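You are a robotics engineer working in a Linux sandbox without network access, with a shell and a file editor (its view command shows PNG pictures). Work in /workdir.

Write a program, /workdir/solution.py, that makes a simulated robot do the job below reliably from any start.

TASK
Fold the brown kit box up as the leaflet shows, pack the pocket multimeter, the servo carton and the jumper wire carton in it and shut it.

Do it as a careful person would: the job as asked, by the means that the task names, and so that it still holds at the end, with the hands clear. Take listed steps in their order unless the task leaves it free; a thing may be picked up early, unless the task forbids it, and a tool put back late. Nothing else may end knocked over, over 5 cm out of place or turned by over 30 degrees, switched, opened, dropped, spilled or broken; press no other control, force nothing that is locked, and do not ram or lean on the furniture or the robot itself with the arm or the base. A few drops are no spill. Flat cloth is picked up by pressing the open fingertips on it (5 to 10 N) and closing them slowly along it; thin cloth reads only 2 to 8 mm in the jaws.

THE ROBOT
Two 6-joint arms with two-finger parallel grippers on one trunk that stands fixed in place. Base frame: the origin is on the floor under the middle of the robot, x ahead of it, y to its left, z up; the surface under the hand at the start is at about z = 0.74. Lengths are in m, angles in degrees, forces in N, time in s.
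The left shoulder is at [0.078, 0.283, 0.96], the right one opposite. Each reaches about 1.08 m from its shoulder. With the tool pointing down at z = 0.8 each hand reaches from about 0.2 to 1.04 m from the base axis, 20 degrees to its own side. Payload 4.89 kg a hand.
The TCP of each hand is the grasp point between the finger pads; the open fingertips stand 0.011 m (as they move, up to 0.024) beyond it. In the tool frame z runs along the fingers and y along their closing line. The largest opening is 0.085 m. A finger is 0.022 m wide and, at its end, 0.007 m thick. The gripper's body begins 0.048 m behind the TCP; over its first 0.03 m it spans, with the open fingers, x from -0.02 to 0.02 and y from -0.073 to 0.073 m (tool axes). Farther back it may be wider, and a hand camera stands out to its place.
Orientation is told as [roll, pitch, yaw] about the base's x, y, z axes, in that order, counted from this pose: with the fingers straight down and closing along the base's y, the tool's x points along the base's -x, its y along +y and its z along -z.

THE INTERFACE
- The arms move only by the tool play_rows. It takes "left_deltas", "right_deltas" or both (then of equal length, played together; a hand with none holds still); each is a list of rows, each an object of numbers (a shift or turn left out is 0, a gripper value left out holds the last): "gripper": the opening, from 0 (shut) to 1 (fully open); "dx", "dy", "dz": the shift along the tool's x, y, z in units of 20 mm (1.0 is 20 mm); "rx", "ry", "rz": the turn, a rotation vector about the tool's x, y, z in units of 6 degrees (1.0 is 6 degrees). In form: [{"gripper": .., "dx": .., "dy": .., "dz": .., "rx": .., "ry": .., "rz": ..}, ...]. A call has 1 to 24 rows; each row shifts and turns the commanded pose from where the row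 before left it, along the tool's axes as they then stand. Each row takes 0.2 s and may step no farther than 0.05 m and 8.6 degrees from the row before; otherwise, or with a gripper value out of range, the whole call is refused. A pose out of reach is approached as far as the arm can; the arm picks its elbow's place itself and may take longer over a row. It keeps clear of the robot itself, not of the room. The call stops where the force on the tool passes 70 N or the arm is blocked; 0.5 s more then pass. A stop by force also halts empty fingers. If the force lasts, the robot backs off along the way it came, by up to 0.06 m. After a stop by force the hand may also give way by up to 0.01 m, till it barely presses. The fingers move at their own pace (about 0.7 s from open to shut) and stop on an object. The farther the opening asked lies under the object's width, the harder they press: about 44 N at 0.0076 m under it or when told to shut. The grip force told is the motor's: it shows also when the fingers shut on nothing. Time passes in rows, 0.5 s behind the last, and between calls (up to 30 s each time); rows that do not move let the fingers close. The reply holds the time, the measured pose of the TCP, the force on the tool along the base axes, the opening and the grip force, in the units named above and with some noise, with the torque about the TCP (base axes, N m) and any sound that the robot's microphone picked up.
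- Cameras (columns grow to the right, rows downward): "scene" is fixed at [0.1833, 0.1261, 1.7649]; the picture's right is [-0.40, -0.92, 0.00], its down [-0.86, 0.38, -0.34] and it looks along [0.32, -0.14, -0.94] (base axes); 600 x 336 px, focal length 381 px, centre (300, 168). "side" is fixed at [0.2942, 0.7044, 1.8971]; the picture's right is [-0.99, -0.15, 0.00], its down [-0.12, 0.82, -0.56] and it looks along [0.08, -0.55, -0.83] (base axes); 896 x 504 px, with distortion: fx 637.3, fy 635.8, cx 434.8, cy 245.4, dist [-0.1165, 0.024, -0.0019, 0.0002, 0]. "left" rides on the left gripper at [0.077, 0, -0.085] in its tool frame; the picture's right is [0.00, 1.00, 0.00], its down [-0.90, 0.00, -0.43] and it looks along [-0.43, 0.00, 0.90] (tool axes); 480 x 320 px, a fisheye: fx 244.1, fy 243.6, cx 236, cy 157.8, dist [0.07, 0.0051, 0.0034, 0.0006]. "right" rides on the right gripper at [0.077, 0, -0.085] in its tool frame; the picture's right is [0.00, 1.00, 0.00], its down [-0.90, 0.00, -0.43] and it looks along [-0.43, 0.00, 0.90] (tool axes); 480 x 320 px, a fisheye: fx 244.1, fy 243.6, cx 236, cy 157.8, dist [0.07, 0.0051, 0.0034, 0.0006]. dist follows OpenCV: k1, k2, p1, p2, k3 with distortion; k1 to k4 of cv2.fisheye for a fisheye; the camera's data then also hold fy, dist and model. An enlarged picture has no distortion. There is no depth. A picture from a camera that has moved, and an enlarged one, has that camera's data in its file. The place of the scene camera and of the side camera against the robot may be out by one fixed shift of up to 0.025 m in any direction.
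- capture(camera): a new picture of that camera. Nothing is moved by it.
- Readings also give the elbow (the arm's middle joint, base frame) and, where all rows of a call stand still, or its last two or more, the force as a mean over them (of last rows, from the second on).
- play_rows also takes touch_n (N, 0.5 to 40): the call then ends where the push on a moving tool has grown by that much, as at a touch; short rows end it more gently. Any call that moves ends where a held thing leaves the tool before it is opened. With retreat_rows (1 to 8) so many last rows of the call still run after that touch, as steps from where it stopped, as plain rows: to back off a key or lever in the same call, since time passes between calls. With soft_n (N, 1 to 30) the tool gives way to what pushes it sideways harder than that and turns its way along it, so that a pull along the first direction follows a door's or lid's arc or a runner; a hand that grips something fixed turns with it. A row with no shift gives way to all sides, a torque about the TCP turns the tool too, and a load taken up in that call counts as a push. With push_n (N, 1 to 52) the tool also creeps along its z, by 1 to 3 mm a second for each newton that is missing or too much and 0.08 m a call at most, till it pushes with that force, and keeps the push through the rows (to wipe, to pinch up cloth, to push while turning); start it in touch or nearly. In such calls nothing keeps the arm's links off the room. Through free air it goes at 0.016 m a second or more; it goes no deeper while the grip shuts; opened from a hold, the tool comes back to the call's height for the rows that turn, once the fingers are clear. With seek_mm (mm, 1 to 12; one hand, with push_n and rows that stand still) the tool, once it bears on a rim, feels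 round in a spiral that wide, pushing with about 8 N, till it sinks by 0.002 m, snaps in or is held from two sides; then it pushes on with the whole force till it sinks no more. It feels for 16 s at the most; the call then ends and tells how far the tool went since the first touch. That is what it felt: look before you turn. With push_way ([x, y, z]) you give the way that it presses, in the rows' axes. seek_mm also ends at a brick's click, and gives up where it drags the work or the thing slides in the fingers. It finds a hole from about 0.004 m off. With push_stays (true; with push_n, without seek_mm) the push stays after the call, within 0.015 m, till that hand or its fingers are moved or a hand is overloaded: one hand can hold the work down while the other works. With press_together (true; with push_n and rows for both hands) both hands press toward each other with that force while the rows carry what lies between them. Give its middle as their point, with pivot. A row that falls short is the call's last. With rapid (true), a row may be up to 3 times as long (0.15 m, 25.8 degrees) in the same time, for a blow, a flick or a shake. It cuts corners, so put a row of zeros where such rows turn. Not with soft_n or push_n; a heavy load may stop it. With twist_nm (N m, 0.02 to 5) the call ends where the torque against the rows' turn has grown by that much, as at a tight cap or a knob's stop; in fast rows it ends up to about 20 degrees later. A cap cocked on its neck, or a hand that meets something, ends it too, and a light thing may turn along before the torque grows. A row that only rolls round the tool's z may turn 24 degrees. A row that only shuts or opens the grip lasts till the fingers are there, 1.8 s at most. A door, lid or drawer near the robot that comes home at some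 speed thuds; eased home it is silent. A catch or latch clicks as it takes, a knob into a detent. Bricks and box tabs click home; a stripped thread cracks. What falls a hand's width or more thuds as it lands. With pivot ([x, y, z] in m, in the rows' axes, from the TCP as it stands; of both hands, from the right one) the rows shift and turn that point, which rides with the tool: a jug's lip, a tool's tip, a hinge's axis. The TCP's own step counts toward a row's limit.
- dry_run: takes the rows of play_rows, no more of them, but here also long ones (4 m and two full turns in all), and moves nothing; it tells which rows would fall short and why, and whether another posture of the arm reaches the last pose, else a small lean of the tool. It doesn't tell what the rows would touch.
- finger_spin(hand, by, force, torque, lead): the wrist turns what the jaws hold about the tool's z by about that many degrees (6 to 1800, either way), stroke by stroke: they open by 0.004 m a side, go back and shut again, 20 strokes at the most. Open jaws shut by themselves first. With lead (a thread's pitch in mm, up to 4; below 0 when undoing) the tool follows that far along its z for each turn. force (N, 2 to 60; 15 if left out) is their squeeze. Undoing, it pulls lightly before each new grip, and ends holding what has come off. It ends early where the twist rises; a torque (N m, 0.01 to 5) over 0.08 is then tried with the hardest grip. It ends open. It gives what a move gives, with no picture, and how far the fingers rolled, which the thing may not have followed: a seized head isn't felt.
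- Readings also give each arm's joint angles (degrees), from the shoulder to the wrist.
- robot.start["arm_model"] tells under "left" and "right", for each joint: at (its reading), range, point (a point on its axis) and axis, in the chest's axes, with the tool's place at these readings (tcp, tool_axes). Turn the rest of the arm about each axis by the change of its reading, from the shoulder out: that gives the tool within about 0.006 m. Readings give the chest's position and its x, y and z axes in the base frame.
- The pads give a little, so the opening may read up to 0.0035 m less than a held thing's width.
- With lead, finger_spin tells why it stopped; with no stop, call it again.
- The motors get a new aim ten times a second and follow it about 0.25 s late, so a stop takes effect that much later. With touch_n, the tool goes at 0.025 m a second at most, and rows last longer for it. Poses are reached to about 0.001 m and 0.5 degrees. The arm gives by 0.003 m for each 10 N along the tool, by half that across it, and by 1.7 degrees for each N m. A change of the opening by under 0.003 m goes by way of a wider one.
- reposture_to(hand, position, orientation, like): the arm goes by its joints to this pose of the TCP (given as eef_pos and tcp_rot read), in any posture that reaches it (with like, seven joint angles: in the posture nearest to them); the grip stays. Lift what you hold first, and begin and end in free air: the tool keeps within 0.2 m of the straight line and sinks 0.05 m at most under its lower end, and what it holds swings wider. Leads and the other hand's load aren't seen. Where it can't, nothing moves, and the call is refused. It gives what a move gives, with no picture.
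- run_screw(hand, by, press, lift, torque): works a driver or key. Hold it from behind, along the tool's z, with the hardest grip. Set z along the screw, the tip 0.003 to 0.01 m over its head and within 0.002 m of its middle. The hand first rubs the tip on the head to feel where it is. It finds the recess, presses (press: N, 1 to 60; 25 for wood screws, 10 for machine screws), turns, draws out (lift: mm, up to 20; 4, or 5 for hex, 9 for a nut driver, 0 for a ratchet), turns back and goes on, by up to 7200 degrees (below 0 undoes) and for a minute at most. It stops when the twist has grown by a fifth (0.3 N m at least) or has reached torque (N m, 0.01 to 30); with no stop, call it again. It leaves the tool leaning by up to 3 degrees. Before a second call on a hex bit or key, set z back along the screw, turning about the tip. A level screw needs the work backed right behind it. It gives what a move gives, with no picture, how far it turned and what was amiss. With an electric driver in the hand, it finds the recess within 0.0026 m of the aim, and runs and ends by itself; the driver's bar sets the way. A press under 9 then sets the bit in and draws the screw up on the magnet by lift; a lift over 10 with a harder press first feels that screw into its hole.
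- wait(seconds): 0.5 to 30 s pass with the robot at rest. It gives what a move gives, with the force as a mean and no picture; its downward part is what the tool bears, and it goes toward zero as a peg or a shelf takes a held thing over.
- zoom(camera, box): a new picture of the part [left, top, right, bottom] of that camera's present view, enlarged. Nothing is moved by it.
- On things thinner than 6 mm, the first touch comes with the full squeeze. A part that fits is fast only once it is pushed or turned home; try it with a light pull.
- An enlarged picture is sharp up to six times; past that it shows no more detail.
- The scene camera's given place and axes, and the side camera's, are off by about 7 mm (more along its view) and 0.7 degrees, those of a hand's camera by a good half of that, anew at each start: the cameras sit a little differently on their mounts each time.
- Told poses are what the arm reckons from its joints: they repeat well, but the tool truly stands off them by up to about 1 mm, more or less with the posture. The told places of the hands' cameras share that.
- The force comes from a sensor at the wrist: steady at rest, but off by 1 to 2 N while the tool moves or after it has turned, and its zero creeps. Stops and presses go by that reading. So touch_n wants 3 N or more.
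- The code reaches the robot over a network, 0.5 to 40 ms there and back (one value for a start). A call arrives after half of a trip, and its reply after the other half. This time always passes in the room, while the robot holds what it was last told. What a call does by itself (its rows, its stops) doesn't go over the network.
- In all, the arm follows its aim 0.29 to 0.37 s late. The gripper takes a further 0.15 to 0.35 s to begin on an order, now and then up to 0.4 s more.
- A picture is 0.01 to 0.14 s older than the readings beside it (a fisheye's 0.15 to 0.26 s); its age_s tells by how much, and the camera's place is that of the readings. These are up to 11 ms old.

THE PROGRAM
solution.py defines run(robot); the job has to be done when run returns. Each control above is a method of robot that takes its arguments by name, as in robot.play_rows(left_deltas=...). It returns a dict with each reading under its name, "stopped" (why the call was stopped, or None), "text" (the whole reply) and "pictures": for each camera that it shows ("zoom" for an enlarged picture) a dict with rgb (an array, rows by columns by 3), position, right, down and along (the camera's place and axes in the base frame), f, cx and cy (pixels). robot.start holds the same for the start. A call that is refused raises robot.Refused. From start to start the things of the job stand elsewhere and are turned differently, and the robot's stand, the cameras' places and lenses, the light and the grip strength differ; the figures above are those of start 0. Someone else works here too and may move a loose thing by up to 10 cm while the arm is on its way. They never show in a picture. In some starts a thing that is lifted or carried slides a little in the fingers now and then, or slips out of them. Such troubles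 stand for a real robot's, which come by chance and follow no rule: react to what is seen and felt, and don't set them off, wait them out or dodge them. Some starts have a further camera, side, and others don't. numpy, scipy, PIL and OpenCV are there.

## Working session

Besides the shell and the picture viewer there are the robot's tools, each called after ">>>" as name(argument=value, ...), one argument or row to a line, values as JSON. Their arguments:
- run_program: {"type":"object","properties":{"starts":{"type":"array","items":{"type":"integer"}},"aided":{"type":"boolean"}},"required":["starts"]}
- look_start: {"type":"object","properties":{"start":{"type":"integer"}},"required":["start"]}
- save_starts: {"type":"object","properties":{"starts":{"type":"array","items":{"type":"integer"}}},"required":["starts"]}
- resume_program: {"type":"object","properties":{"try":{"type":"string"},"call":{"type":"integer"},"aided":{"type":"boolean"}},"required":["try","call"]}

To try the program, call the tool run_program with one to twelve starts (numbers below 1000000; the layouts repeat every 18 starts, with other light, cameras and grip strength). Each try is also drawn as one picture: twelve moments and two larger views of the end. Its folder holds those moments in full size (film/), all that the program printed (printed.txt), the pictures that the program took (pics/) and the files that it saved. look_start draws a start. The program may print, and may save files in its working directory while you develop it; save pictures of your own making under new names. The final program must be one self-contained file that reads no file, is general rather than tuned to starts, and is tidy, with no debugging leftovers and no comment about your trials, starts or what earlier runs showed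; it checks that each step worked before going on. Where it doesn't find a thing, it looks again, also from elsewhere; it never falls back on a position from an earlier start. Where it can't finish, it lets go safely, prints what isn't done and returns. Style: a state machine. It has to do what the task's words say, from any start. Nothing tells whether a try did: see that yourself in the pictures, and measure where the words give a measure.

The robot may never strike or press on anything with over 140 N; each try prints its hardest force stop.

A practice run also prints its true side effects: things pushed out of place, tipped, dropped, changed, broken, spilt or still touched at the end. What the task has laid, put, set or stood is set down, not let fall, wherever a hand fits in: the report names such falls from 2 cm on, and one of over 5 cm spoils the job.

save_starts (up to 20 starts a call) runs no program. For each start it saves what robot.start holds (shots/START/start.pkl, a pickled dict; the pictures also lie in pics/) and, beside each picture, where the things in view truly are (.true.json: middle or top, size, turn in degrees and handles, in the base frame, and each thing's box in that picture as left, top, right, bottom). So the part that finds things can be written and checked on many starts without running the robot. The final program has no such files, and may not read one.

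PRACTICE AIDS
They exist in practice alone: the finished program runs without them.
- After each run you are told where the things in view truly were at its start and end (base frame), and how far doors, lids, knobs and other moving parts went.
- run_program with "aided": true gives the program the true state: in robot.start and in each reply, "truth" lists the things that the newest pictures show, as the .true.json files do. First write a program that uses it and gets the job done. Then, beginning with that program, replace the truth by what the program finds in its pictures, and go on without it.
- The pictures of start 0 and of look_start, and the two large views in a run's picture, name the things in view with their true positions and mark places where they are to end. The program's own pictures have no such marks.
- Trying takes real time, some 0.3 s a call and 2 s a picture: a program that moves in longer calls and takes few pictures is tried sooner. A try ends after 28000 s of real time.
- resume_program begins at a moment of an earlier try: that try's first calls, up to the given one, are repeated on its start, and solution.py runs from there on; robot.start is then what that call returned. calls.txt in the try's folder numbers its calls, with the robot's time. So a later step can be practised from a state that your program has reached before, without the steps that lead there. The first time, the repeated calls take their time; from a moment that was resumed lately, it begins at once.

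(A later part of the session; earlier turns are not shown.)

```bash
cd /workdir/dev; cat s4.py; cat dv.py
```

```text
# ---------------------------------------------------------------------------- the job

FINGER = 11.0
TRAVEL = 110.0
SIDE_YAW = {NEAR: -180, FAR: 0}
FOUND = 0.6

# How an item is held (its sizes across and along the jaws, the turn of its own axes to the
# jaws') and its slot in the box (u, v and the direction of the jaws' x).
Grip = namedtuple("Grip", "across along turn slot")
GRIP = {METER: Grip(54, 90, 90, (-45, -24, 90)),
        JUMPER: Grip(38, 86, 0, (42, -31, 0)),
        SERVO: Grip(66, 44, 90, (36, 32, 90))}
NOMINAL = {"front": 90.0, "top": 90.0, "inner": 90.0}


def other(hand):
    return LEFT if hand == RIGHT else RIGHT


class Cell:
    """What the robot knows of the box and the items, and the skills that the steps share."""

    def __init__(self, robot):
        self.hands = Hands(robot)
        self.mounts = {LEFT: np.zeros(6), RIGHT: np.zeros(6)}
        self.colours = {}
        self.box, self.folds, self.items = None, {}, {}
        self.pressing = {}

    # -- seeing

    def pictures(self, *hands):
        """Takes pictures once the arms have come to rest."""
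        self.hands.wait(0.5)
        views = []
        for hand in hands:
            picture = self.hands.call("capture", camera=hand)["pictures"][hand]
            view = View(picture, hand, self.hands.body(hand)[0] + sum(self.hands.body(other(hand)), []))
            view.set_mount(self.mounts[hand])
            if hand in self.colours:
                view.table, view.card = self.colours[hand]
            views.append(view)
        return views

    def read_box(self, view, scan):
        """Fits the box to a picture; the creases in scan may stand anywhere in their ranges."""
        def attempt(box):
            folds = dict(self.folds)
            for name, angles in 2 * list(scan.items()):
                folds[name] = search_fold(view, box, folds, name, angles)
            return fit_box([view], box, folds, [name for name in folds if name not in self.fixed()])

        sighting = attempt(self.box)
        if sighting.match < 0.6:
            found = search_box(view, self.box, self.folds, np.arange(-48, 49, 3.0))
            found = search_box(view, found, self.folds, np.arange(-6, 7, 2.0))
            sighting = max(sighting, attempt(found), key=lambda result: result.match)
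        return sighting

    def fixed(self):
        return NOMINAL if self.folds.get("inner") == 90 else ()

    def look(self, hand, v, scan=None, u=0.0, height=220.0):
        """Looks at the box from above, from a second place too if need be."""
        yaw = -90 if hand == LEFT else 90
        for rise in (0, 70):
            self.hands.move(hand, [self.hands.raised(hand, TRAVEL + 20),
                                   self.box.tip((u, v - rise * yaw / 180, height + rise), yaw)])
            self.pressing.pop(hand, None)
            view, = self.pictures(hand)
            sighting = self.read_box(view, scan or {})
            if sighting.match >= 0.55:
                self.box, self.folds = sighting.box, sighting.folds
                return view
        raise Setback("the box is not to be seen as expected")

    # -- shared skills

    def clear(self, *hands, height=TRAVEL + 20):
        self.hands.both(**{hand: [self.hands.raised(hand, height)] for hand in hands})
        for hand in hands:
            self.pressing.pop(hand, None)

    def hold(self, hand, u, v, lean=None, over=TRAVEL):
        """Presses a panel on the table with the shut fingers, leaning away from the other hand."""
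        if self.pressing.get(hand) == (u, v):
            return
        yaw = -90 if hand == LEFT else 90
        lean = lean or (0, -35 * np.sign(yaw))

        def at(z):
            return self.box.tip((u, v, z), yaw, lean, (0, FINGER * np.sign(lean[1])))

        self.hands.move(hand, [self.hands.raised(hand, over), at(over), at(12)])
        self.hands.move(hand, [at(-10)], step=5)
        if self.box.local(self.hands.pose(hand).pos - at(CARD).pos + self.box.origin)[2] > 6:
            raise Setback("the holding finger stands on something")
        self.pressing[hand] = (u, v)

    def pry(self, hand, reach, depth):
        """Bends a flat panel up by the friction of a fingertip that pushes on its edge.

        reach(x, z) is the waypoint for the finger's face at x out from the crease and z up.
        """
        self.hands.move(hand, [self.hands.raised(hand, TRAVEL), reach(-20, 90), reach(depth + 6, 22),
                               reach(depth + 6, 6)])
        self.hands.move(hand, [reach(depth + 6, 0.3), reach(depth - 6, 0.3)], step=3)
        self.hands.move(hand, [reach((depth - 6) * cosd(angle), (depth - 6) * sind(angle) + 0.3)
                               for angle in range(5, 46, 5)])

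    def flip(self, hand, name, along, depth, yaw, top, dwell, leans):
        """Folds a side panel up, and so far beyond upright that it springs back to upright."""
        panel = PANELS[name]
        out = panel.out[:2]
        hinge = panel.hinge[:2] * np.abs(out) + along * np.abs(out[::-1])

        def reach(x, z, share=0.0):
            lean = vec(*leans[0]) * (1 - share) + vec(*leans[1]) * share
            return self.box.tip((*(hinge + out * x), z + 7 * abs(sind(leans[0][1])) * (1 - share)),
                                yaw, lean, -FINGER * out)

        def arc(angle):
            share = np.interp(angle, (50, 90), (0, 1))
            if angle <= 90:
                radius = depth - np.interp(angle, (30, 60), (4, 1.5))
                return reach(radius * cosd(angle) + 1.5 * sind(angle), radius * sind(angle) - 6.5, share)
            radius = depth - 9
            return reach(radius * cosd(angle) + 1.5 * sind(angle),
                         1.5 + radius * sind(angle) - 1.5 * cosd(angle), share)

        if self.folds.get(name, 0) < 15:
            self.pry(hand, reach, depth)
            approach = [reach(depth - 3, 0.67 * depth), reach(depth + 7, 0.5 * depth)]
        else:
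            approach = [self.hands.raised(hand, TRAVEL), reach(-20, 90), reach(depth, depth + 6),
                        reach(depth + 7, 30)]
        self.hands.move(hand, approach + [reach(depth + 7, 7)], step=12)
        angles = (20, 20, 27, 34, 41, 48, 55, 62, 70, 80, 90, *np.linspace(100, top, 2 + (top - 100) // 9))
        self.hands.move(hand, [arc(angle) for angle in angles], step=7)
        if dwell:
            self.hands.wait(dwell)
        self.hands.move(hand, [arc(angle) for angle in np.linspace(top, 95, 4)]
                        + [reach(18, depth - 3, 1), reach(16, depth + 10, 1), reach(-20, 90, 1)], step=15)

    def swing(self, hand, path, angles, pull):
        """Leads the pinched lid round the back crease, keeping it just taut; returns the new pull."""
        for start, end in zip(angles, angles[1:]):
            self.hands.move(hand, [path(angle, pull) for angle in np.linspace(start, end, 5)[1:]], step=22)
            outward = self.box.rot @ vec(0, -cosd(end), sind(end))
            give = (self.hands.pose(hand).pos - self.hands.aim[hand].pos) @ outward
            pull += np.clip(give + 1.5, -5, 2)
        return pull

    def expect(self, name, least):
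        if self.folds.get(name, 0) < least:
            raise Setback(f"{name} stands at {self.folds.get(name, 0):.0f} degrees only")


class Job(Cell):
    """The state machine. Each state does one step, checks it and names the next state."""

    def survey(self):
        """Finds the blank, the items and the free room, and calibrates the hand cameras."""
        hands, ahead = self.hands, Frame(400, 0, 0)
        self.clear(LEFT, RIGHT, height=370)
        for shift in (-60, -200, 120):
            hands.both([ahead.tip((0, shift + 190, 350), 0, (8, 0), width=OPEN)],
                       [ahead.tip((0, shift - 190, 350), 0, (8, 0), width=OPEN)])
            views = self.pictures(LEFT, RIGHT)
            colours = {view.hand: learn_colours(view) for view in views}
            if None in colours.values():
                continue
            for view in views:
                view.table, view.card = colours[view.hand]
            guess = search_box(views[1], Frame(420, shift - 100, 0), {}, np.arange(-180, 180, 4.0))
            sighting = fit_box(views, guess, {}, mounts=dict(self.mounts))
            if sighting.match > 0.6:
                break
        else:
            raise Setback("the blank was not found")
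        self.colours, middle = colours, Frame(sighting.box.x, sighting.box.y, 0)
        hands.both([middle.tip((0, 140, 300), -90, width=OPEN)], [middle.tip((0, -240, 300), 90, width=OPEN)])
        views += self.pictures(LEFT, RIGHT)
        hands.both([middle.tip((130, 240, 300), 0, (20, 0), width=OPEN)],
                   [middle.tip((130, -120, 280), 0, (20, 0), width=OPEN)])
        views += self.pictures(LEFT, RIGHT)
        sighting = fit_box(views, sighting.box, {}, mounts=self.mounts)
        if sighting.match < 0.7:
            raise Setback("the pictures of the blank disagree")
        self.box = sighting.box
        for item in ITEMS:
            self.items[item] = self.find_loose(item, views[-2::-2])
        depth = free_depth(views, self.box) or self.box.x + 200
        nearest = min(self.footprint(item)[:, 1].min() for item in ITEMS)
        self.workplace = Frame(min(depth - 200, 475), min(nearest - 215, -130), 0)
        return "square"

    def find_loose(self, item, views):
        """Finds an item beside the box in the given pictures, else in new ones from other places."""
        def search(view):
            return find_item(view, item, (self.box.x + 30, self.box.y + 200), 330)

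        for view in views:
            find = search(view)
            if find.match > FOUND:
                return find.pose
        for u, v, yaw in ((20, 250, 0), (150, 250, 0), (40, 330, -90), (40, 200, -90), (-40, 230, -150)):
            place = Frame(self.box.x, self.box.y, 0).tip((u, v, 280), yaw, width=OPEN)
            self.hands.move(LEFT, [self.hands.raised(LEFT, 200), place])
            find = search(*self.pictures(LEFT))
            if find.match > FOUND:
                return find.pose
        raise Setback(f"the {item.name} was not found")

    def footprint(self, item):
        length, breadth = item.size[:2]
        return self.items[item].world([(x * length / 2, y * breadth / 2, 0) for x in (1, -1) for y in (1, -1)])

    def square(self):
        """Draws the blank with two fingertips to where both hands can work on it."""
        def fingers(pose, z):
            return (pose.tip((0, 165, z), -90, (0, 10), (0, FINGER)),
                    pose.tip((45, -190, z), 90, (0, -10), (0, -FINGER)))

        for _ in range(7):
            box, goal = self.box, self.workplace
            shift, spin = goal.origin - box.origin, wrap(goal.yaw - box.yaw)
            if abs(shift[0]) < 10 and abs(shift[1]) < 14 and abs(spin) < 3.5:
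                return "sides"
            shift *= min(1.15, 90 / np.linalg.norm(shift))
            spin = np.clip(1.4 * spin, -24, 24)
            poses = [Frame(*(box.origin + share * shift)[:2], box.yaw + share * spin)
                     for share in np.linspace(0, 1, 10)]
            self.hands.both(*zip(fingers(box, 200), fingers(box, 15)))
            self.hands.both(*zip(fingers(box, -2)), step=4)
            self.hands.both(*zip(*(fingers(pose, -2) for pose in poses[1:])))
            self.hands.both(*zip(fingers(poses[-1], 10), fingers(poses[-1], 200)))
            self.box = Frame(*(box.origin + 0.85 * shift)[:2], box.yaw + 0.6 * spin)
            self.look(LEFT, 100, height=260)
        raise Setback("the blank could not be drawn into place")

    def steady(self, hand, u, v, look_v, lean=None):
        """Holds the box down with one hand and makes sure with the other that it lies as thought."""
        if self.pressing.get(hand) != (u, v):
            before = self.box
            self.hold(hand, u, v, lean)
            self.look(other(hand), look_v)
            if np.linalg.norm(self.box.world((u, v, 0)) - before.world((u, v, 0))) > 12:
                raise Setback("the box has been moved")

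    def sides(self):
        """Leaflet step 2."""
        for side in (NEAR, FAR):
            name = "side", side
            if self.folds.get(name, 0) < 78:
                self.steady(RIGHT, 0, -10, 90)
                self.flip(LEFT, name, 20, WALL, SIDE_YAW[side], 160, 10, ((3 if side == NEAR else 0, 0), (0, 12)))
                self.folds.update({name: 91, ("ear", side, 1): -28, ("ear", side, -1): -28})
                self.look(LEFT, 90, {name: np.arange(0, 111, 5), ("ear", side, 1): np.arange(-50, 21, 5)})
                self.expect(name, 78)
        return "ears"

    def ears(self):
        """Leaflet step 3."""
        for side, end in ((FAR, -1), (NEAR, -1), (NEAR, 1), (FAR, 1)):
            name = "ear", side, end
            if self.folds.get(name, 0) > 60:
                continue
            look_v = 90 if end > 0 else -10
            if end > 0:
                self.steady(RIGHT, 0, -50, look_v)
            elif side == FAR:
                self.steady(RIGHT, 0, -175, look_v)
            else:
                self.steady(RIGHT, 50, -190, look_v, (20, -10))

            def arc(angle, z=12, gap=0):
                along = vec(-side * sind(angle), end * cosd(angle))
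                behind = vec(side * cosd(angle), end * sind(angle))
                spot = (vec(side * SIDE_U, end * EAR_V) + 38 * along
                        + behind * (CARD / 2 + gap + FINGER * np.abs(behind).sum()))
                return self.box.tip((*spot, z), SIDE_YAW[side], (-10 * side if end < 0 else 0, 4))

            self.hands.move(LEFT, [self.hands.raised(LEFT, TRAVEL), arc(90, 85), arc(20, 58),
                                   arc(-42, 55, 8), arc(-42, 12, 8)])
            self.hands.move(LEFT, [arc(angle) for angle in np.linspace(-42, 170, 16)], step=12)
            self.hands.move(LEFT, [arc(angle) for angle in np.linspace(170, 70, 6)]
                            + [arc(60, 12, 5), arc(60, 80, 5)], step=20)
            self.folds[name] = 87
            self.look(LEFT, look_v, {name: np.arange(-40, 101, 7)})
            self.expect(name, 60)
        return "front"

    def front(self):
        """Leaflet step 4, and the first bend of the two creases that step 5 rolls over."""
        hands = self.hands
        self.steady(RIGHT, 0, -50, 150)

        def reach(v, z, lean=0):
            return self.box.tip((0, v, z), -90, (0, lean), (0, -FINGER))

        def raising(angle):
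            lean, under = np.interp(angle, (5, 25), (5, 35)), np.interp(angle, (5, 25), (6, 10))
            radius = np.interp(angle, (5, 25, 60), (95, 96, 97))
            return reach(FRONT_V + radius * cosd(angle) + 1.5 * sind(angle) - under * sind(lean),
                         radius * sind(angle) - under * cosd(lean), lean)

        def bending(angle):
            v, z = FRONT_V - 6.6 * sind(angle / 2), 49.7 + 6.6 * cosd(angle / 2)
            return reach(v - 36 * sind(angle) + 1.5 * cosd(angle), z + 36 * cosd(angle) + 1.5 * sind(angle),
                         np.interp(angle, (30, 100), (35, 5)))

        self.pry(LEFT, lambda x, z: reach(132 + x, z), 49)
        hands.move(LEFT, [reach(175, 30), reach(188, 25), reach(188, 2.5, 5)], step=12)
        hands.move(LEFT, [raising(angle) for angle in (*np.linspace(5, 25, 7), *np.linspace(30, 90, 12))], step=10)
        hands.move(LEFT, [bending(angle) for angle in np.linspace(0, 105, 15)], step=10)
        hands.wait(6)
        hands.move(LEFT, [bending(angle) for angle in (90, 70, 50, 30)] + [reach(110, 110, 35)], step=15)
        self.folds.update(front=50, top=53, inner=9)
        self.look(LEFT, 190, {"front": np.arange(0, 81, 5), "top": np.arange(0, 81, 5)})
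        self.expect("front", 35)
        self.expect("top", 30)
        return "roll"

    def roll(self):
        """Leaflet step 5: the jaws close round the front wall and roll the inner wall down."""
        hands = self.hands
        self.steady(RIGHT, 0, -50, 190)
        press, hands.clicks = hands.aim[RIGHT], 0

        def outer(v, z, lean, width=OPEN):
            return self.box.tip((0, v, z), -180, (0, lean), (0, width / 2), width)

        hands.move(LEFT, [outer(135, 140, 30), outer(135, 100, 45), outer(130, 40, 48), outer(112, 27, 48)])
        hands.move(LEFT, [outer(95, 31, 48), outer(80, 32, 48)], step=6)
        for z, lean, width in ((32, 46, 50), (31, 26, 42), (27, 8, 34), (18, 0, 34), (9, 0, 34),
                               (9, 0, 26), (9, 4, 18), (9, 6, 10), (9, 4, 0)):
            way = outer(80.5 + max(0, 20 - width) / 4 + max(0, 28 - z) / 12, z, lean, width)
            self.insist([way] * 3, press, step=7, swing=5)
            if abs(hands.pose(LEFT).width - width) > 4:
                hands.wait(1)
        if hands.pose(LEFT).width > 14:
            raise Setback("the inner wall did not roll down")
        return "lock"

    def insist(self, ways, press, **options):
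        """Moves the left hand on when card slips in its jaws, while the right keeps pressing."""
        for _ in range(4):
            stopped = self.hands.attempt(ways, [press], **options)
            if not stopped:
                return
            if "left the tool" not in stopped:
                break
        raise Setback("a move was stopped: " + stopped)

    def lock(self):
        """Brings the tabs over their slots and presses them home till both have clicked."""
        hands = self.hands
        self.steady(RIGHT, 0, -50, 150)
        press = hands.aim[RIGHT]

        def astride(u, z, lean=0, width=0.0):
            return self.box.tip((u, 78, z), -180, (0, lean), width=width)

        for u in (0, 0, 45, -45):
            if hands.pose(LEFT).width < 1 or hands.tip(LEFT)[2] > TABLE + 30:
                hands.move(LEFT, [hands.raised(LEFT, TRAVEL), astride(u, 80, 0, 34), astride(u, 8, 0, 34)])
            for lean in (0, -3, -6):
                self.insist([astride(u, 8, lean)] * 7, press)
            self.insist([astride(u, 8, -6, 34)] * 5 + [astride(u, 8, 0, 34), astride(u, 80, 0, 34)], press)
            hands.move(LEFT, [self.box.tip((u, 79, z), -90) for z in (80, 58)])
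            hands.move(LEFT, [self.box.tip((u, 79, z), -90) for z in (50, 47, 44, 41, 38, 38, 38)], step=4)
            self.note("seat")
            self.clear(LEFT)
            if hands.clicks >= 2:
                self.folds.update(NOMINAL)
                self.look(LEFT, 130)
                return "slide"
        raise Setback("the tabs did not click into their slots")

    def slide(self):
        """Draws the box towards the items, so that the left hand can reach round the lid."""
        hands = self.hands
        self.clear(RIGHT)
        hands.move(RIGHT, [self.box.tip((0, -270, 200), 90)])
        room = np.concatenate([self.grasp_room(item) for item in ITEMS])
        room = room[np.abs(room[:, 0] - self.workplace.x) < 115]
        goal = Frame(self.workplace.x + 8, room[:, 1].min(initial=60) - 90, 0)
        if abs(goal.y - self.box.y) > 15 or abs(goal.x - self.box.x) > 12 or abs(self.box.yaw) > 4:
            hands.move(LEFT, [self.box.tip((0, 78, z), -180, width=30) for z in (100, 20)])
            hands.grip(LEFT, 0)
            if not 4 < hands.pose(LEFT).width < 14:
                raise Setback("the front wall is not between the fingers")
            hands.move(LEFT, [goal.tip((0, 78, 21), -180)], step=20)
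            self.box = goal
            hands.grip(LEFT, 30, 4)
            self.look(LEFT, 130)
        return "back"

    def grasp_room(self, item):
        """Points round an item and round the fingers that will take it."""
        across, along = GRIP[item].across / 2, GRIP[item].along / 2
        steps = np.linspace(-1, 1, 7)
        return self.grasp_frame(item).world(
            [(x * half_x, y * half_y, 0) for half_x, half_y in ((along, across), (16, across + 40))
             for x in steps for y in steps])

    def grasp_frame(self, item):
        """The item's frame, turned so that the jaws close along its y."""
        pose = self.items[item]
        return Frame(pose.x, pose.y, pose.yaw + GRIP[item].turn)

    def back(self):
        """Leaflet step 6: the back wall is creased upright, led by the lid's flap.

        It is then laid down again, for the wings and the flap are folded against the table.
        """
        hands = self.hands
        self.steady(LEFT, 0, -190, -270)

        def reach(x, z):
            return self.box.tip((0, FLAP_V - x, z), 90, edge=(0, FINGER))

        def fork(v, z, width=30):
            return self.box.tip((0, v, z), 0, (0, -45), (0, -width / 2), width)

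        def path(angle, pull):
            lean, radius = np.interp(angle, (0, 90), (-45, 20)), BACK_V - FLAP_V + pull
            return self.box.tip((0, BACK_V - radius * cosd(angle) + 17 * sind(lean),
                                 1.5 + radius * sind(angle) + 17 * cosd(lean)), 0, (0, lean))

        if self.folds.get("flap", 0) < 12:
            self.pry(RIGHT, reach, 40)
            hands.move(RIGHT, [reach(37, 27), reach(50, 27), reach(50, 60)])
            self.folds["flap"] = 16
        hands.move(RIGHT, [fork(-345, 70)])
        self.hold(LEFT, 0, -5)
        hands.move(RIGHT, [fork(-335, 7)])
        hands.move(RIGHT, [fork(-312, 6.5), fork(-296, 11)], step=6)
        hands.move(RIGHT, [fork(-296, 11, 15)] * 3 + [path(0, 0)] * 5)
        if hands.pose(RIGHT).width < 0.8:
            raise Setback("the flap is not between the fingers")
        pull = self.swing(RIGHT, path, (0, 6, 18, 34, 52, 72, 92), 0.0)
        self.note("back up")
        self.swing(RIGHT, path, (92, 70, 48, 28, 12, 0), pull)
        hands.wait(6)
        hands.move(RIGHT, [fork(-296, 11)] * 4 + [fork(-325, 12), fork(-345, 30), fork(-345, 90)], step=12)
        self.folds["flap"] = 25
        self.look(RIGHT, -270, {"back": np.arange(0, 41, 4), "flap": np.arange(0, 81, 5)})
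        return "flap"

    def flap(self):
        """Leaflet step 7, first the flap."""
        if self.folds.get("flap", 0) < 42:
            self.steady(LEFT, -20, -165, -270)
            self.flip(RIGHT, "flap", 0, 40, 90, 115, 0, ((0, 0), (0, 0)))
            self.folds["flap"] = 56
            self.look(RIGHT, -270, {"flap": np.arange(0, 91, 5)})
            self.expect("flap", 42)
        return "wings"

    def wings(self):
        """Leaflet step 7, the two wings."""
        name = "wing", FAR
        if self.folds.get(name, 0) < 82:
            self.steady(LEFT, -20, -165, -270)
            self.flip(RIGHT, name, -245, 40, 0, 162, 8, ((0, 0), (0, -12)))
            self.folds[name] = 94
            self.look(RIGHT, -270, {name: np.arange(0, 116, 5)})
            self.expect(name, 82)
        name = "wing", NEAR
        if self.folds.get(name, 0) < 82:
            self.clear(LEFT)
            self.hands.move(LEFT, [self.box.tip((0, -30, 150), -90)])
            self.steady(RIGHT, 60, -205, -60, (30, 0))
            self.flip(LEFT, name, -190, 40, -180, 162, 8, ((2, 11), (0, 12)))
            self.folds[name] = 94
            self.look(LEFT, -60, {name: np.arange(0, 116, 5)})
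            self.expect(name, 82)
        return "lift"

    def lift(self):
        """Stands the back wall and the lid up again by the flap."""
        hands = self.hands
        self.clear(RIGHT)
        self.steady(LEFT, 0, -5, -270)

        def path(angle, pull, width=0.0, up=0.0):
            lean, radius = np.interp(angle, (15, 90), (0, 35)), BACK_V - FLAP_V + pull
            return self.box.tip((0, BACK_V - radius * cosd(angle) + 12 * sind(lean),
                                 1.5 + up + radius * sind(angle) + 12 * cosd(lean)), 0, (0, lean), width=width)

        hands.move(RIGHT, [path(0, 8, 60, 80), path(0, 8, 60)])
        hands.move(RIGHT, [path(0, 0)] * 8)
        if hands.pose(RIGHT).width < 0.8:
            raise Setback("the flap is not between the fingers")
        pull = self.swing(RIGHT, path, (0, 6, 18, 34, 52, 72, 90), 0.0)
        hands.wait(5)
        self.note("lid up")
        pull = self.swing(RIGHT, path, (90, 70, 52), pull)
        hands.move(RIGHT, [path(52, pull, 60)] * 4 + [path(52, pull, 60, 70)])
        self.folds["back"] = 40
        hands.move(RIGHT, [self.box.tip((0, -380, 280), 0, (0, -15))])
        self.look(LEFT, 90, {"back": np.arange(0, 71, 4)}, height=280)
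        self.expect("back", 22)
        return "pack"

import pickle, glob, sys, types, time
np.set_printoptions(precision=1, suppress=True, linewidth=200)
_m = sys.modules['devmod'] = types.ModuleType('devmod')
for _c in (Way, Frame, Item): _c.__module__ = 'devmod'; setattr(_m, _c.__name__, _c)
TN = {'front wall': 'front', 'wall top': 'top', 'inner wall': 'inner', 'back wall': 'back', 'lid': 'lid', 'lid flap': 'flap'}
for _s, _n in ((NEAR, 'right'), (FAR, 'left')):
    TN[_n + ' side'] = ('side', _s); TN[_n + ' lid wing'] = ('wing', _s); TN[_n + ' front ear'] = ('ear', _s, 1); TN[_n + ' back ear'] = ('ear', _s, -1)
def short(k): return k if isinstance(k, str) else k[0] + ('N' if k[1] < 0 else 'F') + ('' if len(k) < 3 else 'f' if k[2] > 0 else 'b')
class DevHands(Hands):
    n = 0; pics = 0
    def __init__(self, robot):
        self.truth, self.fresh = {}, {}
        if 'left_eef_pos' in robot.start: super().__init__(robot)
        self.robot = robot
    def call(self, name, **kw):
        self.n += 1; r = super().call(name, **kw)
        self.reading = {k: v for k, v in self.reading.items() if k not in ('pictures', 'truth')}
        self.fresh = {t['name']: t for t in r.get('truth', []) or []}; self.truth.update(self.fresh)
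        extra = [l for l in r['text'].split('\n') if l and not l.startswith(('left_', 'right_', 'left joints', 'right joints', 'chest', 'time_s', 'stops so far'))]
        if extra and name != 'capture': print('   NOTE', self.n, [e[:170] for e in extra])
        if name == 'play_rows':
            for h in (LEFT, RIGHT):
                if np.linalg.norm(self.force(h)) > 58: print('   FORCE', self.n, h, self.force(h))
        return r
class DevJob(Job):
    def __init__(self, robot):
        global Hands
        old, Hands = Hands, DevHands
        super().__init__(robot); Hands = old; self.shown = {}
    def true_folds(self): return {TN[n[14:]]: t['now'] for n, t in self.hands.fresh.items() if n[14:] in TN}
    def note(self, tag):
        H = self.hands; T = self.true_folds()
        d = ' '.join(f'{short(k)}={v:.0f}' for k, v in T.items() if abs(v - self.shown.get(k, 0)) > 3); self.shown.update(T)
        print(f'[{H.n}] {tag}', *(f'{h[0]}{self.box.local(H.tip(h))} e{(H.pose(h).pos - H.aim[h].pos) @ self.box.rot} w{H.pose(h).width:.1f}' for h in (LEFT, RIGHT)), d)
    def read_box(self, view, scan):
        s = super().read_box(view, scan); H = self.hands; T = self.true_folds(); b = H.fresh.get('brown kit box'); out = ''
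        if b: out = 'err %s %.1f' % (s.box.local(1000 * vec(*b['centre']))[:2], wrap(b['yaw'] - 180 - s.box.yaw))
        f = ' '.join(f'{short(k)}={s.folds.get(k, 0):.0f}' + (f'/{T[k]:.0f}' if k in T else '') for k in PANELS if k in scan or (k in T and abs(T[k] - s.folds.get(k, 0)) > 9))
        print(f'[{H.n}] {view.hand[0]} box {s.box.x:.0f},{s.box.y:.0f},{s.box.yaw:.1f} m{s.match:.2f}', out, f); self.shown.update(T)
        with open('looks.pkl', 'ab') as o: pickle.dump((H.n, view.__dict__ | {'rgb': None, 'clear': view.clear.astype(np.uint8)}, self.box, self.folds, scan, s.box, s.folds, H.fresh), o)
        return s
    def mark(self, name):
        H = self.hands
        with open('states.pkl', 'ab') as f:
            pickle.dump((H.n, name, {k: v for k, v in self.__dict__.items() if k != 'hands'}, {k: v for k, v in H.__dict__.items() if k != 'robot'}), f)
        print(f'== {name} call={H.n} t={H.reading["time_s"]}')
    def load(self, run, call):
        with open(f'/workdir/runs/{run}/states.pkl', 'rb') as f:
            while True:
                n, k, a, b = pickle.load(f)
                if n == call: self.__dict__.update(a); self.hands.__dict__.update(b); return k
def run(robot):
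    j = DevJob(robot); state = j.load(*RESUME) if RESUME else 'survey'
    while True:
        j.mark(state)
        if state == UNTIL or not hasattr(j, state): break
        try: state = getattr(j, state)()
        except Setback as e:
            print('SETBACK', e); j.note('setback'); break
```

```bash
cd /workdir/dev; cat s2.py s3.py
```

```text
# ---------------------------------------------------------------------------- the box's pattern

CARD = 3.0
WALL = 48.0
SIDE_U, WING_U = 101.5, 97.0
FRONT_V, BACK_V, LID_V, FLAP_V, EAR_V = 81.5, -81.5, -129.7, -282.5, 78.0
NEAR, FAR = -1, 1

Panel = namedtuple("Panel", "parent hinge out corners")


def pattern():
    """The blank's panels, parents first: hinge point, way out from the hinge, corners when flat."""
    def panel(parent, hinge, out, outline):
        return Panel(parent, vec(*hinge, CARD / 2), vec(*out, 0),
                     np.array([(u, v, z) for u, v in outline for z in (0, CARD)], float))

    def across(parent, hinge_v, *half):
        return panel(parent, (0, hinge_v), (0, np.sign(hinge_v)),
                     [(side * u, v) for u, v in half for side in (NEAR, FAR)])

    def beside(parent, side, hinge, out, *outline):
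        return panel(parent, (side * hinge[0], hinge[1]), (side * out[0], out[1]),
                     [(side * u, v) for u, v in outline])

    panels = {
        "base": across(None, FRONT_V, (SIDE_U, FRONT_V), (SIDE_U, BACK_V)),
        "front": across("base", FRONT_V, (SIDE_U, FRONT_V), (SIDE_U, 129.7)),
        "top": across("front", 129.7, (98, 129.7), (98, 136.3)),
        "inner": across("top", 136.3, (98, 136.3), (95.5, 182.5)),
        "back": across("base", BACK_V, (SIDE_U, BACK_V), (SIDE_U, LID_V)),
        "lid": across("back", LID_V, (WING_U, LID_V), (WING_U, FLAP_V)),
        "flap": across("lid", FLAP_V, (92, FLAP_V), (81, -322.5)),
    }
    for side in (NEAR, FAR):
        panels["side", side] = beside("base", side, (SIDE_U, 0), (1, 0), (SIDE_U, EAR_V),
                                      (149.5, EAR_V), (149.5, -EAR_V), (SIDE_U, -EAR_V))
        panels["wing", side] = beside("lid", side, (WING_U, 0), (1, 0), (WING_U, -136.5), (113, -143.5),
                                      (125, -157.5), (137, -180), (137, -260.5), (WING_U, -276.5))
        for end, root, tip in ((1, EAR_V, 138.0), (-1, -EAR_V, -133.3)):
            panels["ear", side, end] = beside(
                ("side", side), side, (0, root), (0, end), (104.5, root), (104.5, tip),
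                (137.6, tip), (147.6, tip - 20 * end), (147.6, root))
    return panels


PANELS = pattern()


def folded(folds):
    """Each panel's corners in the box frame, with the creases at the given angles."""
    poses, corners = {None: (np.eye(3), np.zeros(3))}, {}
    for name, panel in PANELS.items():
        rot, shift = poses[panel.parent]
        angle = folds.get(name, 0.0)
        if angle:
            up = vec(0, 0, 1)
            bend = (np.eye(3) + sind(angle) * (np.outer(up, panel.out) - np.outer(panel.out, up))
                    + (cosd(angle) - 1) * (np.outer(up, up) + np.outer(panel.out, panel.out)))
            rot, shift = rot @ bend, shift + rot @ (panel.hinge - bend @ panel.hinge)
        poses[name] = rot, shift
        corners[name] = panel.corners @ rot.T + shift
    return corners


# ---------------------------------------------------------------------------- pictures

Lens = namedtuple("Lens", "mount table card")
Sighting = namedtuple("Sighting", "box folds match seen")
Edges = namedtuple("Edges", "first second share normal rays tried panel")


class View:
    """One picture of a hand camera. The mount is its turn and shift against the told place."""

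    def __init__(self, picture, hand, obstacles):
        self.data, self.hand = picture, hand
        self.told_centre = 1000 * vec(*picture["position"])
        self.told_axes = np.array([picture["right"], picture["down"], picture["along"]], float).T
        self.set_mount(np.zeros(6))
        self.rgb = picture["rgb"].astype(np.float32) + 2
        self.table, self.card = np.ones(3), None
        clear = np.full(self.rgb.shape[:2], 1, np.uint8)
        for centre, radius in obstacles:
            offset = (centre - self.centre) @ self.axes
            distance = np.linalg.norm(offset)
            if distance > radius and offset[2] > 0.1 * distance:
                size = 1.15 * picture["f"] * np.arcsin(radius / distance)
                cv2.circle(clear, tuple(map(int, self.pixels(centre))), int(size), 0, -1)
        self.clear = clear.astype(np.float32)

    def mounted(self, mount):
        return (self.told_centre + self.told_axes @ mount[3:],
                self.told_axes @ Rotation.from_rotvec(np.radians(mount[:3])).as_matrix())

    def set_mount(self, mount):
        self.centre, self.axes = self.mounted(mount)

    def pixels(self, points):
        data = self.data
        x, y, z = np.moveaxis((points - self.centre) @ self.axes, -1, 0)
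        radius = np.hypot(x, y) + 1e-9
        angle = np.minimum(np.arctan2(radius, z), 1.5)
        scale = angle * np.polyval([*data["dist"][::-1], 1], angle ** 2) / radius
        return np.stack([data["cx"] + data["f"] * x * scale,
                         data["cy"] + data["fy"] * y * scale], -1) - 0.5

    def sample(self, flat, height=0.0):
        """White-balanced colours at (x, y) points over the table, and where they can be seen."""
        points = np.concatenate([flat, np.full(flat.shape[:-1] + (1,), TABLE + height)], -1)
        where = self.pixels(points).astype(np.float32)
        colour = cv2.remap(self.rgb, where, None, cv2.INTER_LINEAR, borderMode=cv2.BORDER_REPLICATE)
        return colour / self.table, cv2.remap(self.clear, where, None, cv2.INTER_LINEAR) > 0.99

    def cardness(self, colour):
        """0 for the table's hue, 1 for the card's."""
        return warmth(colour) / self.card


def warmth(colour):
    return np.log(colour[..., 0] / colour[..., 2])


def greenness(colour):
    return np.log(colour[..., 1] / np.sqrt(colour[..., 0] * colour[..., 2]))


def shadow(points, centre, height=0.0):
    """Where the rays from a camera through the points meet a level plane."""
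    drop = np.maximum(centre[2] - points[..., 2:], 10.0)
    return centre[:2] + (points[..., :2] - centre[:2]) * (centre[2] - TABLE - height) / drop


def grid(middle, half, pitch):
    """Points on the table: x grows along the rows, y down the columns."""
    offsets = np.arange(-half, half + pitch / 2, pitch)
    return np.stack(np.meshgrid(middle[0] + offsets, middle[1] + offsets), -1)


def learn_colours(view):
    """The table is the commonest near-grey under the camera, the card the commonest brown."""
    view.table = np.ones(3)
    colour, seen = view.sample(grid(view.centre[:2] + (120, 0), 260, 5))
    colour = colour[seen]
    warm, green = warmth(colour), greenness(colour)
    lit = (colour.mean(1) > 0.5 * np.median(colour.mean(1))) & (np.abs(green) < 0.15)
    grey, brown = lit & (np.abs(warm) < 0.25), lit & (warm > 0.35) & (warm < 0.9)
    if grey.sum() < 200 or brown.sum() < 200:
        return None
    table = np.median(colour[grey], 0)
    return table, float(np.median(warm[brown]) - warmth(table))


def card_evidence(view, points):
    """+1 where the picture shows card, -1 where it shows something else, 0 where it can't tell."""
    colour, seen = view.sample(points)
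    hue = view.cardness(colour)
    evidence = np.clip(np.minimum(4 * hue - 2, 5.5 - 3 * hue), -1, 1)
    evidence[np.abs(greenness(colour)) > 0.25] = -1
    return (evidence * (seen & (colour.mean(-1) > 0.22))).astype(np.float32)


def silhouette(view, box, corners, points):
    pitch = points[0, 1, 0] - points[0, 0, 0]
    mask = np.zeros(points.shape[:2], np.uint8)
    for panel in corners.values():
        outline = (shadow(box.world(panel), view.centre) - points[0, 0]) / pitch
        cv2.fillConvexPoly(mask, cv2.convexHull(np.int32(np.round(outline * 16))), 1, shift=4)
    return mask


def search_box(view, guess, folds, turns):
    """The pose whose silhouette covers most card and least else, within 25 cm of the guess."""
    pitch, corners = 5.0, folded(folds)
    field, patch = grid(guess.origin, 630, pitch), grid(guess.origin, 380, pitch)
    evidence, best = card_evidence(view, field), (-np.inf, guess)
    for yaw in guess.yaw + turns:
        mask = silhouette(view, Frame(guess.x, guess.y, yaw), corners, patch)
        _, score, _, at = cv2.minMaxLoc(
            cv2.matchTemplate(evidence, mask.astype(np.float32), cv2.TM_CCORR))
        if score > best[0]:
            best = score, Frame(guess.x + at[0] * pitch - 250, guess.y + at[1] * pitch - 250, wrap(yaw))
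    return best[1]


def search_fold(view, box, folds, name, angles):
    """The angle of one crease that explains the picture best; in doubt, the expected one."""
    points = grid(box.world((0, -70, 0)), 400, 2.0)
    evidence = card_evidence(view, points)
    scores = [(evidence * silhouette(view, box, folded({**folds, name: angle}), points)).sum()
              - 0.7 * abs(angle - folds.get(name, 0.0)) for angle in angles]
    return float(angles[int(np.argmax(scores))])


def find_edges(view, box, folds, reach):
    """Looks for the step from card to table across the silhouette of the expected box."""
    corners = folded(folds)
    flat = shadow(box.world(np.concatenate(list(corners.values()))), view.centre)
    hulls, samples, start = [], [], 0
    for number, panel in enumerate(corners.values()):
        hull = start + cv2.convexHull(np.float32(flat[start:start + len(panel)]), returnPoints=False)[:, 0]
        start += len(panel)
        along = flat[np.roll(hull, -1)] - flat[hull]
        length = np.linalg.norm(along, axis=1) + 1e-9
        normal = along[:, ::-1] * (1, -1) / length[:, None]
        hulls.append((normal, (normal * flat[hull]).sum(1)))
        for first, second, size, out in zip(hull, np.roll(hull, -1), length, normal):
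            samples += [(first, second, at / size, *out, number) for at in np.arange(4, size - 3, 4.0)]
    samples = np.array(samples)
    first, second, number = (samples[:, column].astype(int) for column in (0, 1, 5))
    share, normal = samples[:, 2:3], samples[:, 3:5]
    points = flat[first] * (1 - share) + flat[second] * share
    probes = points[:, None] + normal[:, None] * vec(0.1, 3, 7)[:, None]
    free = ~np.any([(probes @ normals.T < limits).all(-1).any(-1) for normals, limits in hulls], 0)
    first, second, number, share, normal, points = (
        values[free] for values in (first, second, number, share, normal, points))

    def lifted(xy):
        return np.column_stack([xy, np.full(len(xy), TABLE)])

    pixel = 1 / np.linalg.norm(view.pixels(lifted(points + normal)) - view.pixels(lifted(points)), axis=1)
    steps = np.arange(-reach - 4, reach + 4.1, 0.5)
    colour, seen = view.sample(points[:, None] + (normal * pixel[:, None])[:, None] * steps[:, None])
    hue, rows = view.cardness(colour), np.arange(len(points))[:, None]
    spots = np.arange(8, len(steps) - 8)
    likeness = np.clip(hue, 0, 1)
    contrast = sum(likeness[:, spots - k] - likeness[:, spots + k] for k in range(1, 7)) / 6
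    spot = spots[np.argmax(contrast - 0.15 * np.abs(steps[spots]) / reach, 1)][:, None]
    inside = colour[rows, spot - np.arange(5, 9)].mean(1)
    outside = colour[rows, spot + np.arange(5, 9)].mean(1)
    tried = seen[rows, spot + np.arange(-8, 9)].all(1) & (outside.mean(1) > 0.22) & (pixel < 4.5)
    good = (tried & (np.abs(view.cardness(inside) - 1.1) < 0.45) & (view.cardness(outside) < 0.4)
            & (view.cardness(outside) > -0.5) & (inside.mean(1) > 0.2))
    window = colour[rows, spot + np.arange(-5, 6)]
    tint, high, low = (values[..., 0] - values[..., 2] for values in (window, inside, outside))
    cover = (tint - low[:, None]) / np.maximum(high - low, 1e-3)[:, None]
    offset = steps[spot[:, 0]] + 0.5 * (np.clip(cover, -0.2, 1.2).sum(1) - 5.5)
    rays = (lifted(points + normal * (offset * pixel)[:, None]) - view.centre) @ view.axes
    return Edges(first[good], second[good], share[good], normal[good] / pixel[good, None],
                 rays[good], np.bincount(number[tried], minlength=len(PANELS)), number[good])


def edge_errors(edges, corners, centre, axes):
    """How many pixels the edges that were found lie outside the model's silhouette."""
    flat = shadow(corners, centre)
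    model = flat[edges.first] * (1 - edges.share) + flat[edges.second] * edges.share
    return ((shadow(centre + edges.rays @ axes.T, centre) - model) * edges.normal).sum(1)


def fit_box(views, box, folds, loose=(), mounts=None):
    """Fits the box's pose, the loose creases and, if given, the camera mounts to the pictures."""
    hands = sorted(mounts or ())
    start = np.concatenate([(box.x, box.y, box.yaw), [folds.get(name, 0.0) for name in loose],
                            *(mounts[hand] for hand in hands)])
    spread = np.concatenate([(20, 20, 5), [6] * len(loose), *([0.3] * 3 + [3, 3, 7] for _ in hands)])
    prior = np.concatenate([start[:3 + len(loose)], np.zeros(6 * len(hands))])

    def unpack(values):
        return (Frame(*values[:3]), {**folds, **dict(zip(loose, values[3:]))},
                dict(zip(hands, values[3 + len(loose):].reshape(-1, 6))))

    def errors(values, found):
        pose, angles, fitted = unpack(values)
        corners = pose.world(np.concatenate(list(folded(angles).values())))
        return np.concatenate([
            edge_errors(edges, corners, *(view.mounted(fitted[view.hand]) if fitted else (view.centre, view.axes)))
            for view, edges in zip(views, found)])

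    values = start
    for reach, softness in ((9, 2.0), (5, 1.0), (3, 0.5), (3, 0.5)):
        found = [find_edges(view, *unpack(values)[:2], reach) for view in views]

        def costs(trial):
            error = errors(trial, found)
            robust = np.sign(error) * softness * np.sqrt(np.log1p((error / softness) ** 2))
            return np.concatenate([robust, (trial - prior) / spread])

        values = least_squares(costs, values, x_scale=spread, max_nfev=12).x
        for view in views if mounts else ():
            view.set_mount(unpack(values)[2][view.hand])
    box, folds, fitted = unpack(values)
    if mounts:
        mounts.update(fitted)
    panels = np.concatenate([edges.panel for edges in found])
    hits = np.bincount(panels[np.abs(errors(values, found)) < 1.3], minlength=len(PANELS))
    tried = sum(edges.tried for edges in found)
    return Sighting(box, folds, hits.sum() / max(tried.sum(), 60), dict(zip(PANELS, zip(hits, tried))))

# ---------------------------------------------------------------------------- the things on the table

Item = namedtuple("Item", "name size face")
Find = namedtuple("Find", "pose match")

# A face lists the patches printed on the top: half length in x, from y, to y, and the colour
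# against the table's.
WHITE = (1.45, 1.42, 1.4)
METER = Item("pocket multimeter", (54, 90, 17), (
    (27, -45, 45, (1.1, 0.8, 0.4)), (23, -41, 41, (0.33, 0.33, 0.33)), (19, 16, 37, (0.9, 0.95, 0.85))))
SERVO = Item("servo carton", (66, 44, 21), (
    (33, -22, 22, (0.31, 0.52, 1.0)), (32, -18, -2, WHITE), (28, 4, 13, (0.75, 0.9, 1.25))))
JUMPER = Item("jumper wire carton", (86, 38, 17), (
    (43, -19, 19, (0.4, 0.8, 0.5)), (42, -15.5, -1.5, WHITE), (37, 4, 11, (0.8, 1.1, 0.85))))
ITEMS = (METER, JUMPER, SERVO)


def features(colour):
    return np.stack([warmth(colour), 2 * greenness(colour), 0.7 * np.log(colour.mean(-1))],
                    -1).astype(np.float32)


def face_template(item, pitch, skew=(0, 0)):
    """Points on and just round an item's top, and how they look with its foot seen shifted by skew."""
    def axis(length):
        half = np.ceil((length / 2 + 4) / pitch)
        return np.arange(-half, half + 1) * pitch

    x, y = np.meshgrid(axis(item.size[0]), axis(item.size[1]))
    colour = np.full(x.shape + (3,), 0.9)
    layers = [(share, item.face[0]) for share in (1.0, 0.5)] + [(0.0, patch) for patch in item.face]
    for share, (half, low, high, paint) in layers:
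        across, along = x - share * skew[0], y - share * skew[1]
        inside = np.minimum(half - np.abs(across), np.minimum(along - low, high - along))
        paint = vec(*paint) * (0.7 if share else 1)
        colour += np.clip(0.5 + inside / (2 * pitch), 0, 1)[..., None] * (paint - colour)
    return np.stack([x, y], -1), features(colour)


def fit_item(view, item, guess, height):
    """Refines an item's x, y and yaw; the match is 1 at best."""
    skew = (view.centre[:2] - guess[:2]) * item.size[2] / (view.centre[2] - TABLE)
    points, template = face_template(item, 1.5, skew @ turn("z", guess[2])[:2, :2])
    mean = template.mean((0, 1))
    template = (template - mean) / np.linalg.norm(template - mean)

    def compare(pose):
        colour, seen = view.sample(pose[:2] + points @ turn("z", pose[2])[:2, :2].T, height)
        looks = features(colour)
        offset = looks.mean((0, 1))
        likeness = ((looks - offset) * template).sum() / (np.linalg.norm(looks - offset) + 1e-6)
        return likeness, np.linalg.norm((offset - mean)[:2]), seen.mean()

    simplex = guess + np.vstack([np.zeros(3), np.diag([2.0, 2.0, 4.0])])
    pose = minimize(lambda trial: -compare(trial)[0], guess, method="Nelder-Mead",
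                    options=dict(initial_simplex=simplex, xatol=0.1, fatol=1e-3)).x
    likeness, off_colour, seen = compare(pose)
    return Find(Frame(*pose), likeness - 0.5 * off_colour - 0.5 * (1 - seen))


def find_item(view, item, middle, half, floor=0.0):
    """Looks for an item's top within a square round a point."""
    pitch, height = 3.0, floor + item.size[2]
    field = grid(middle, 1.42 * half + 50, pitch)
    colour, seen = view.sample(field, height)
    looks = cv2.GaussianBlur(features(colour) * seen[..., None], (0, 0), 0.6)
    looks += np.random.default_rng(0).normal(0, 0.04, looks.shape).astype(np.float32)
    template, centre, peaks = face_template(item, pitch)[1], (len(field) - 1) / 2, []
    for yaw in range(0, 360, 10):
        turned = cv2.warpAffine(looks, cv2.getRotationMatrix2D((centre, centre), yaw, 1),
                                looks.shape[:2], borderMode=cv2.BORDER_REFLECT)
        scores = cv2.matchTemplate(turned, template, cv2.TM_CCOEFF_NORMED)
        cells = np.moveaxis(np.indices(scores.shape), 0, -1) + np.array(template.shape[:2]) // 2
        offsets = pitch * (cells[..., ::-1] - centre) @ turn("z", yaw)[:2, :2].T
        scores[np.abs(offsets).max(-1) > half] = -1
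        at = np.unravel_index(np.argmax(scores), scores.shape)
        peaks.append((scores[at], *(field[0, 0] + centre * pitch + offsets[at]), yaw))
    guesses = []
    for _, *pose in sorted(peaks, reverse=True):
        if len(guesses) < 3 and all(abs(wrap(pose[2] - other[2])) > 45 for other in guesses):
            guesses.append(vec(*pose))
    return max((fit_item(view, item, guess, height) for guess in guesses), key=lambda find: find.match)


def free_depth(views, box):
    """The x of the foot of what stands behind the blank: the first long, straight step in light."""
    pitch = 2.0
    points = grid((box.x + 100, box.y - 70), 300, pitch)
    total, count = 0.0, 1e-3
    for view in views:
        colour, seen = view.sample(points)
        card = cv2.dilate(silhouette(view, box, folded({}), points), np.ones((7, 7), np.uint8))
        usable = cv2.erode(np.uint8(seen), np.ones((5, 5), np.uint8)) * (1 - card)
        light = cv2.GaussianBlur(np.log(colour.mean(-1)), (0, 0), 1)
        total = total + usable * np.clip(np.gradient(light, axis=1), -0.08, 0.08)
        count = count + usable
    rise = np.clip(total / np.maximum(count, 1.5), 0, None) * (points[..., 0] > box.x + 140)
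    rows, columns = np.indices(rise.shape)
    slopes = np.linspace(-0.2, 0.2, 41)
    lines = [np.round(columns - slope * (rows - len(rise) / 2)).astype(int) + 40 for slope in slopes]
    scores = np.array([np.bincount(line.ravel(), np.where(rise > 0.025, rise, 0).ravel(), len(rise) + 80)
                       for line in lines])
    if scores.max() < 1.5:
        return None
    first = np.argmax(scores.max(0) > 0.6 * scores.max())
    slope, column = np.unravel_index(np.argmax(scores[:, :first + 4]), (len(slopes), first + 4))
    foot = points[(lines[slope] == column) & (rise > 0.025)]
    return float(np.percentile(foot[:, 0], 15))
```

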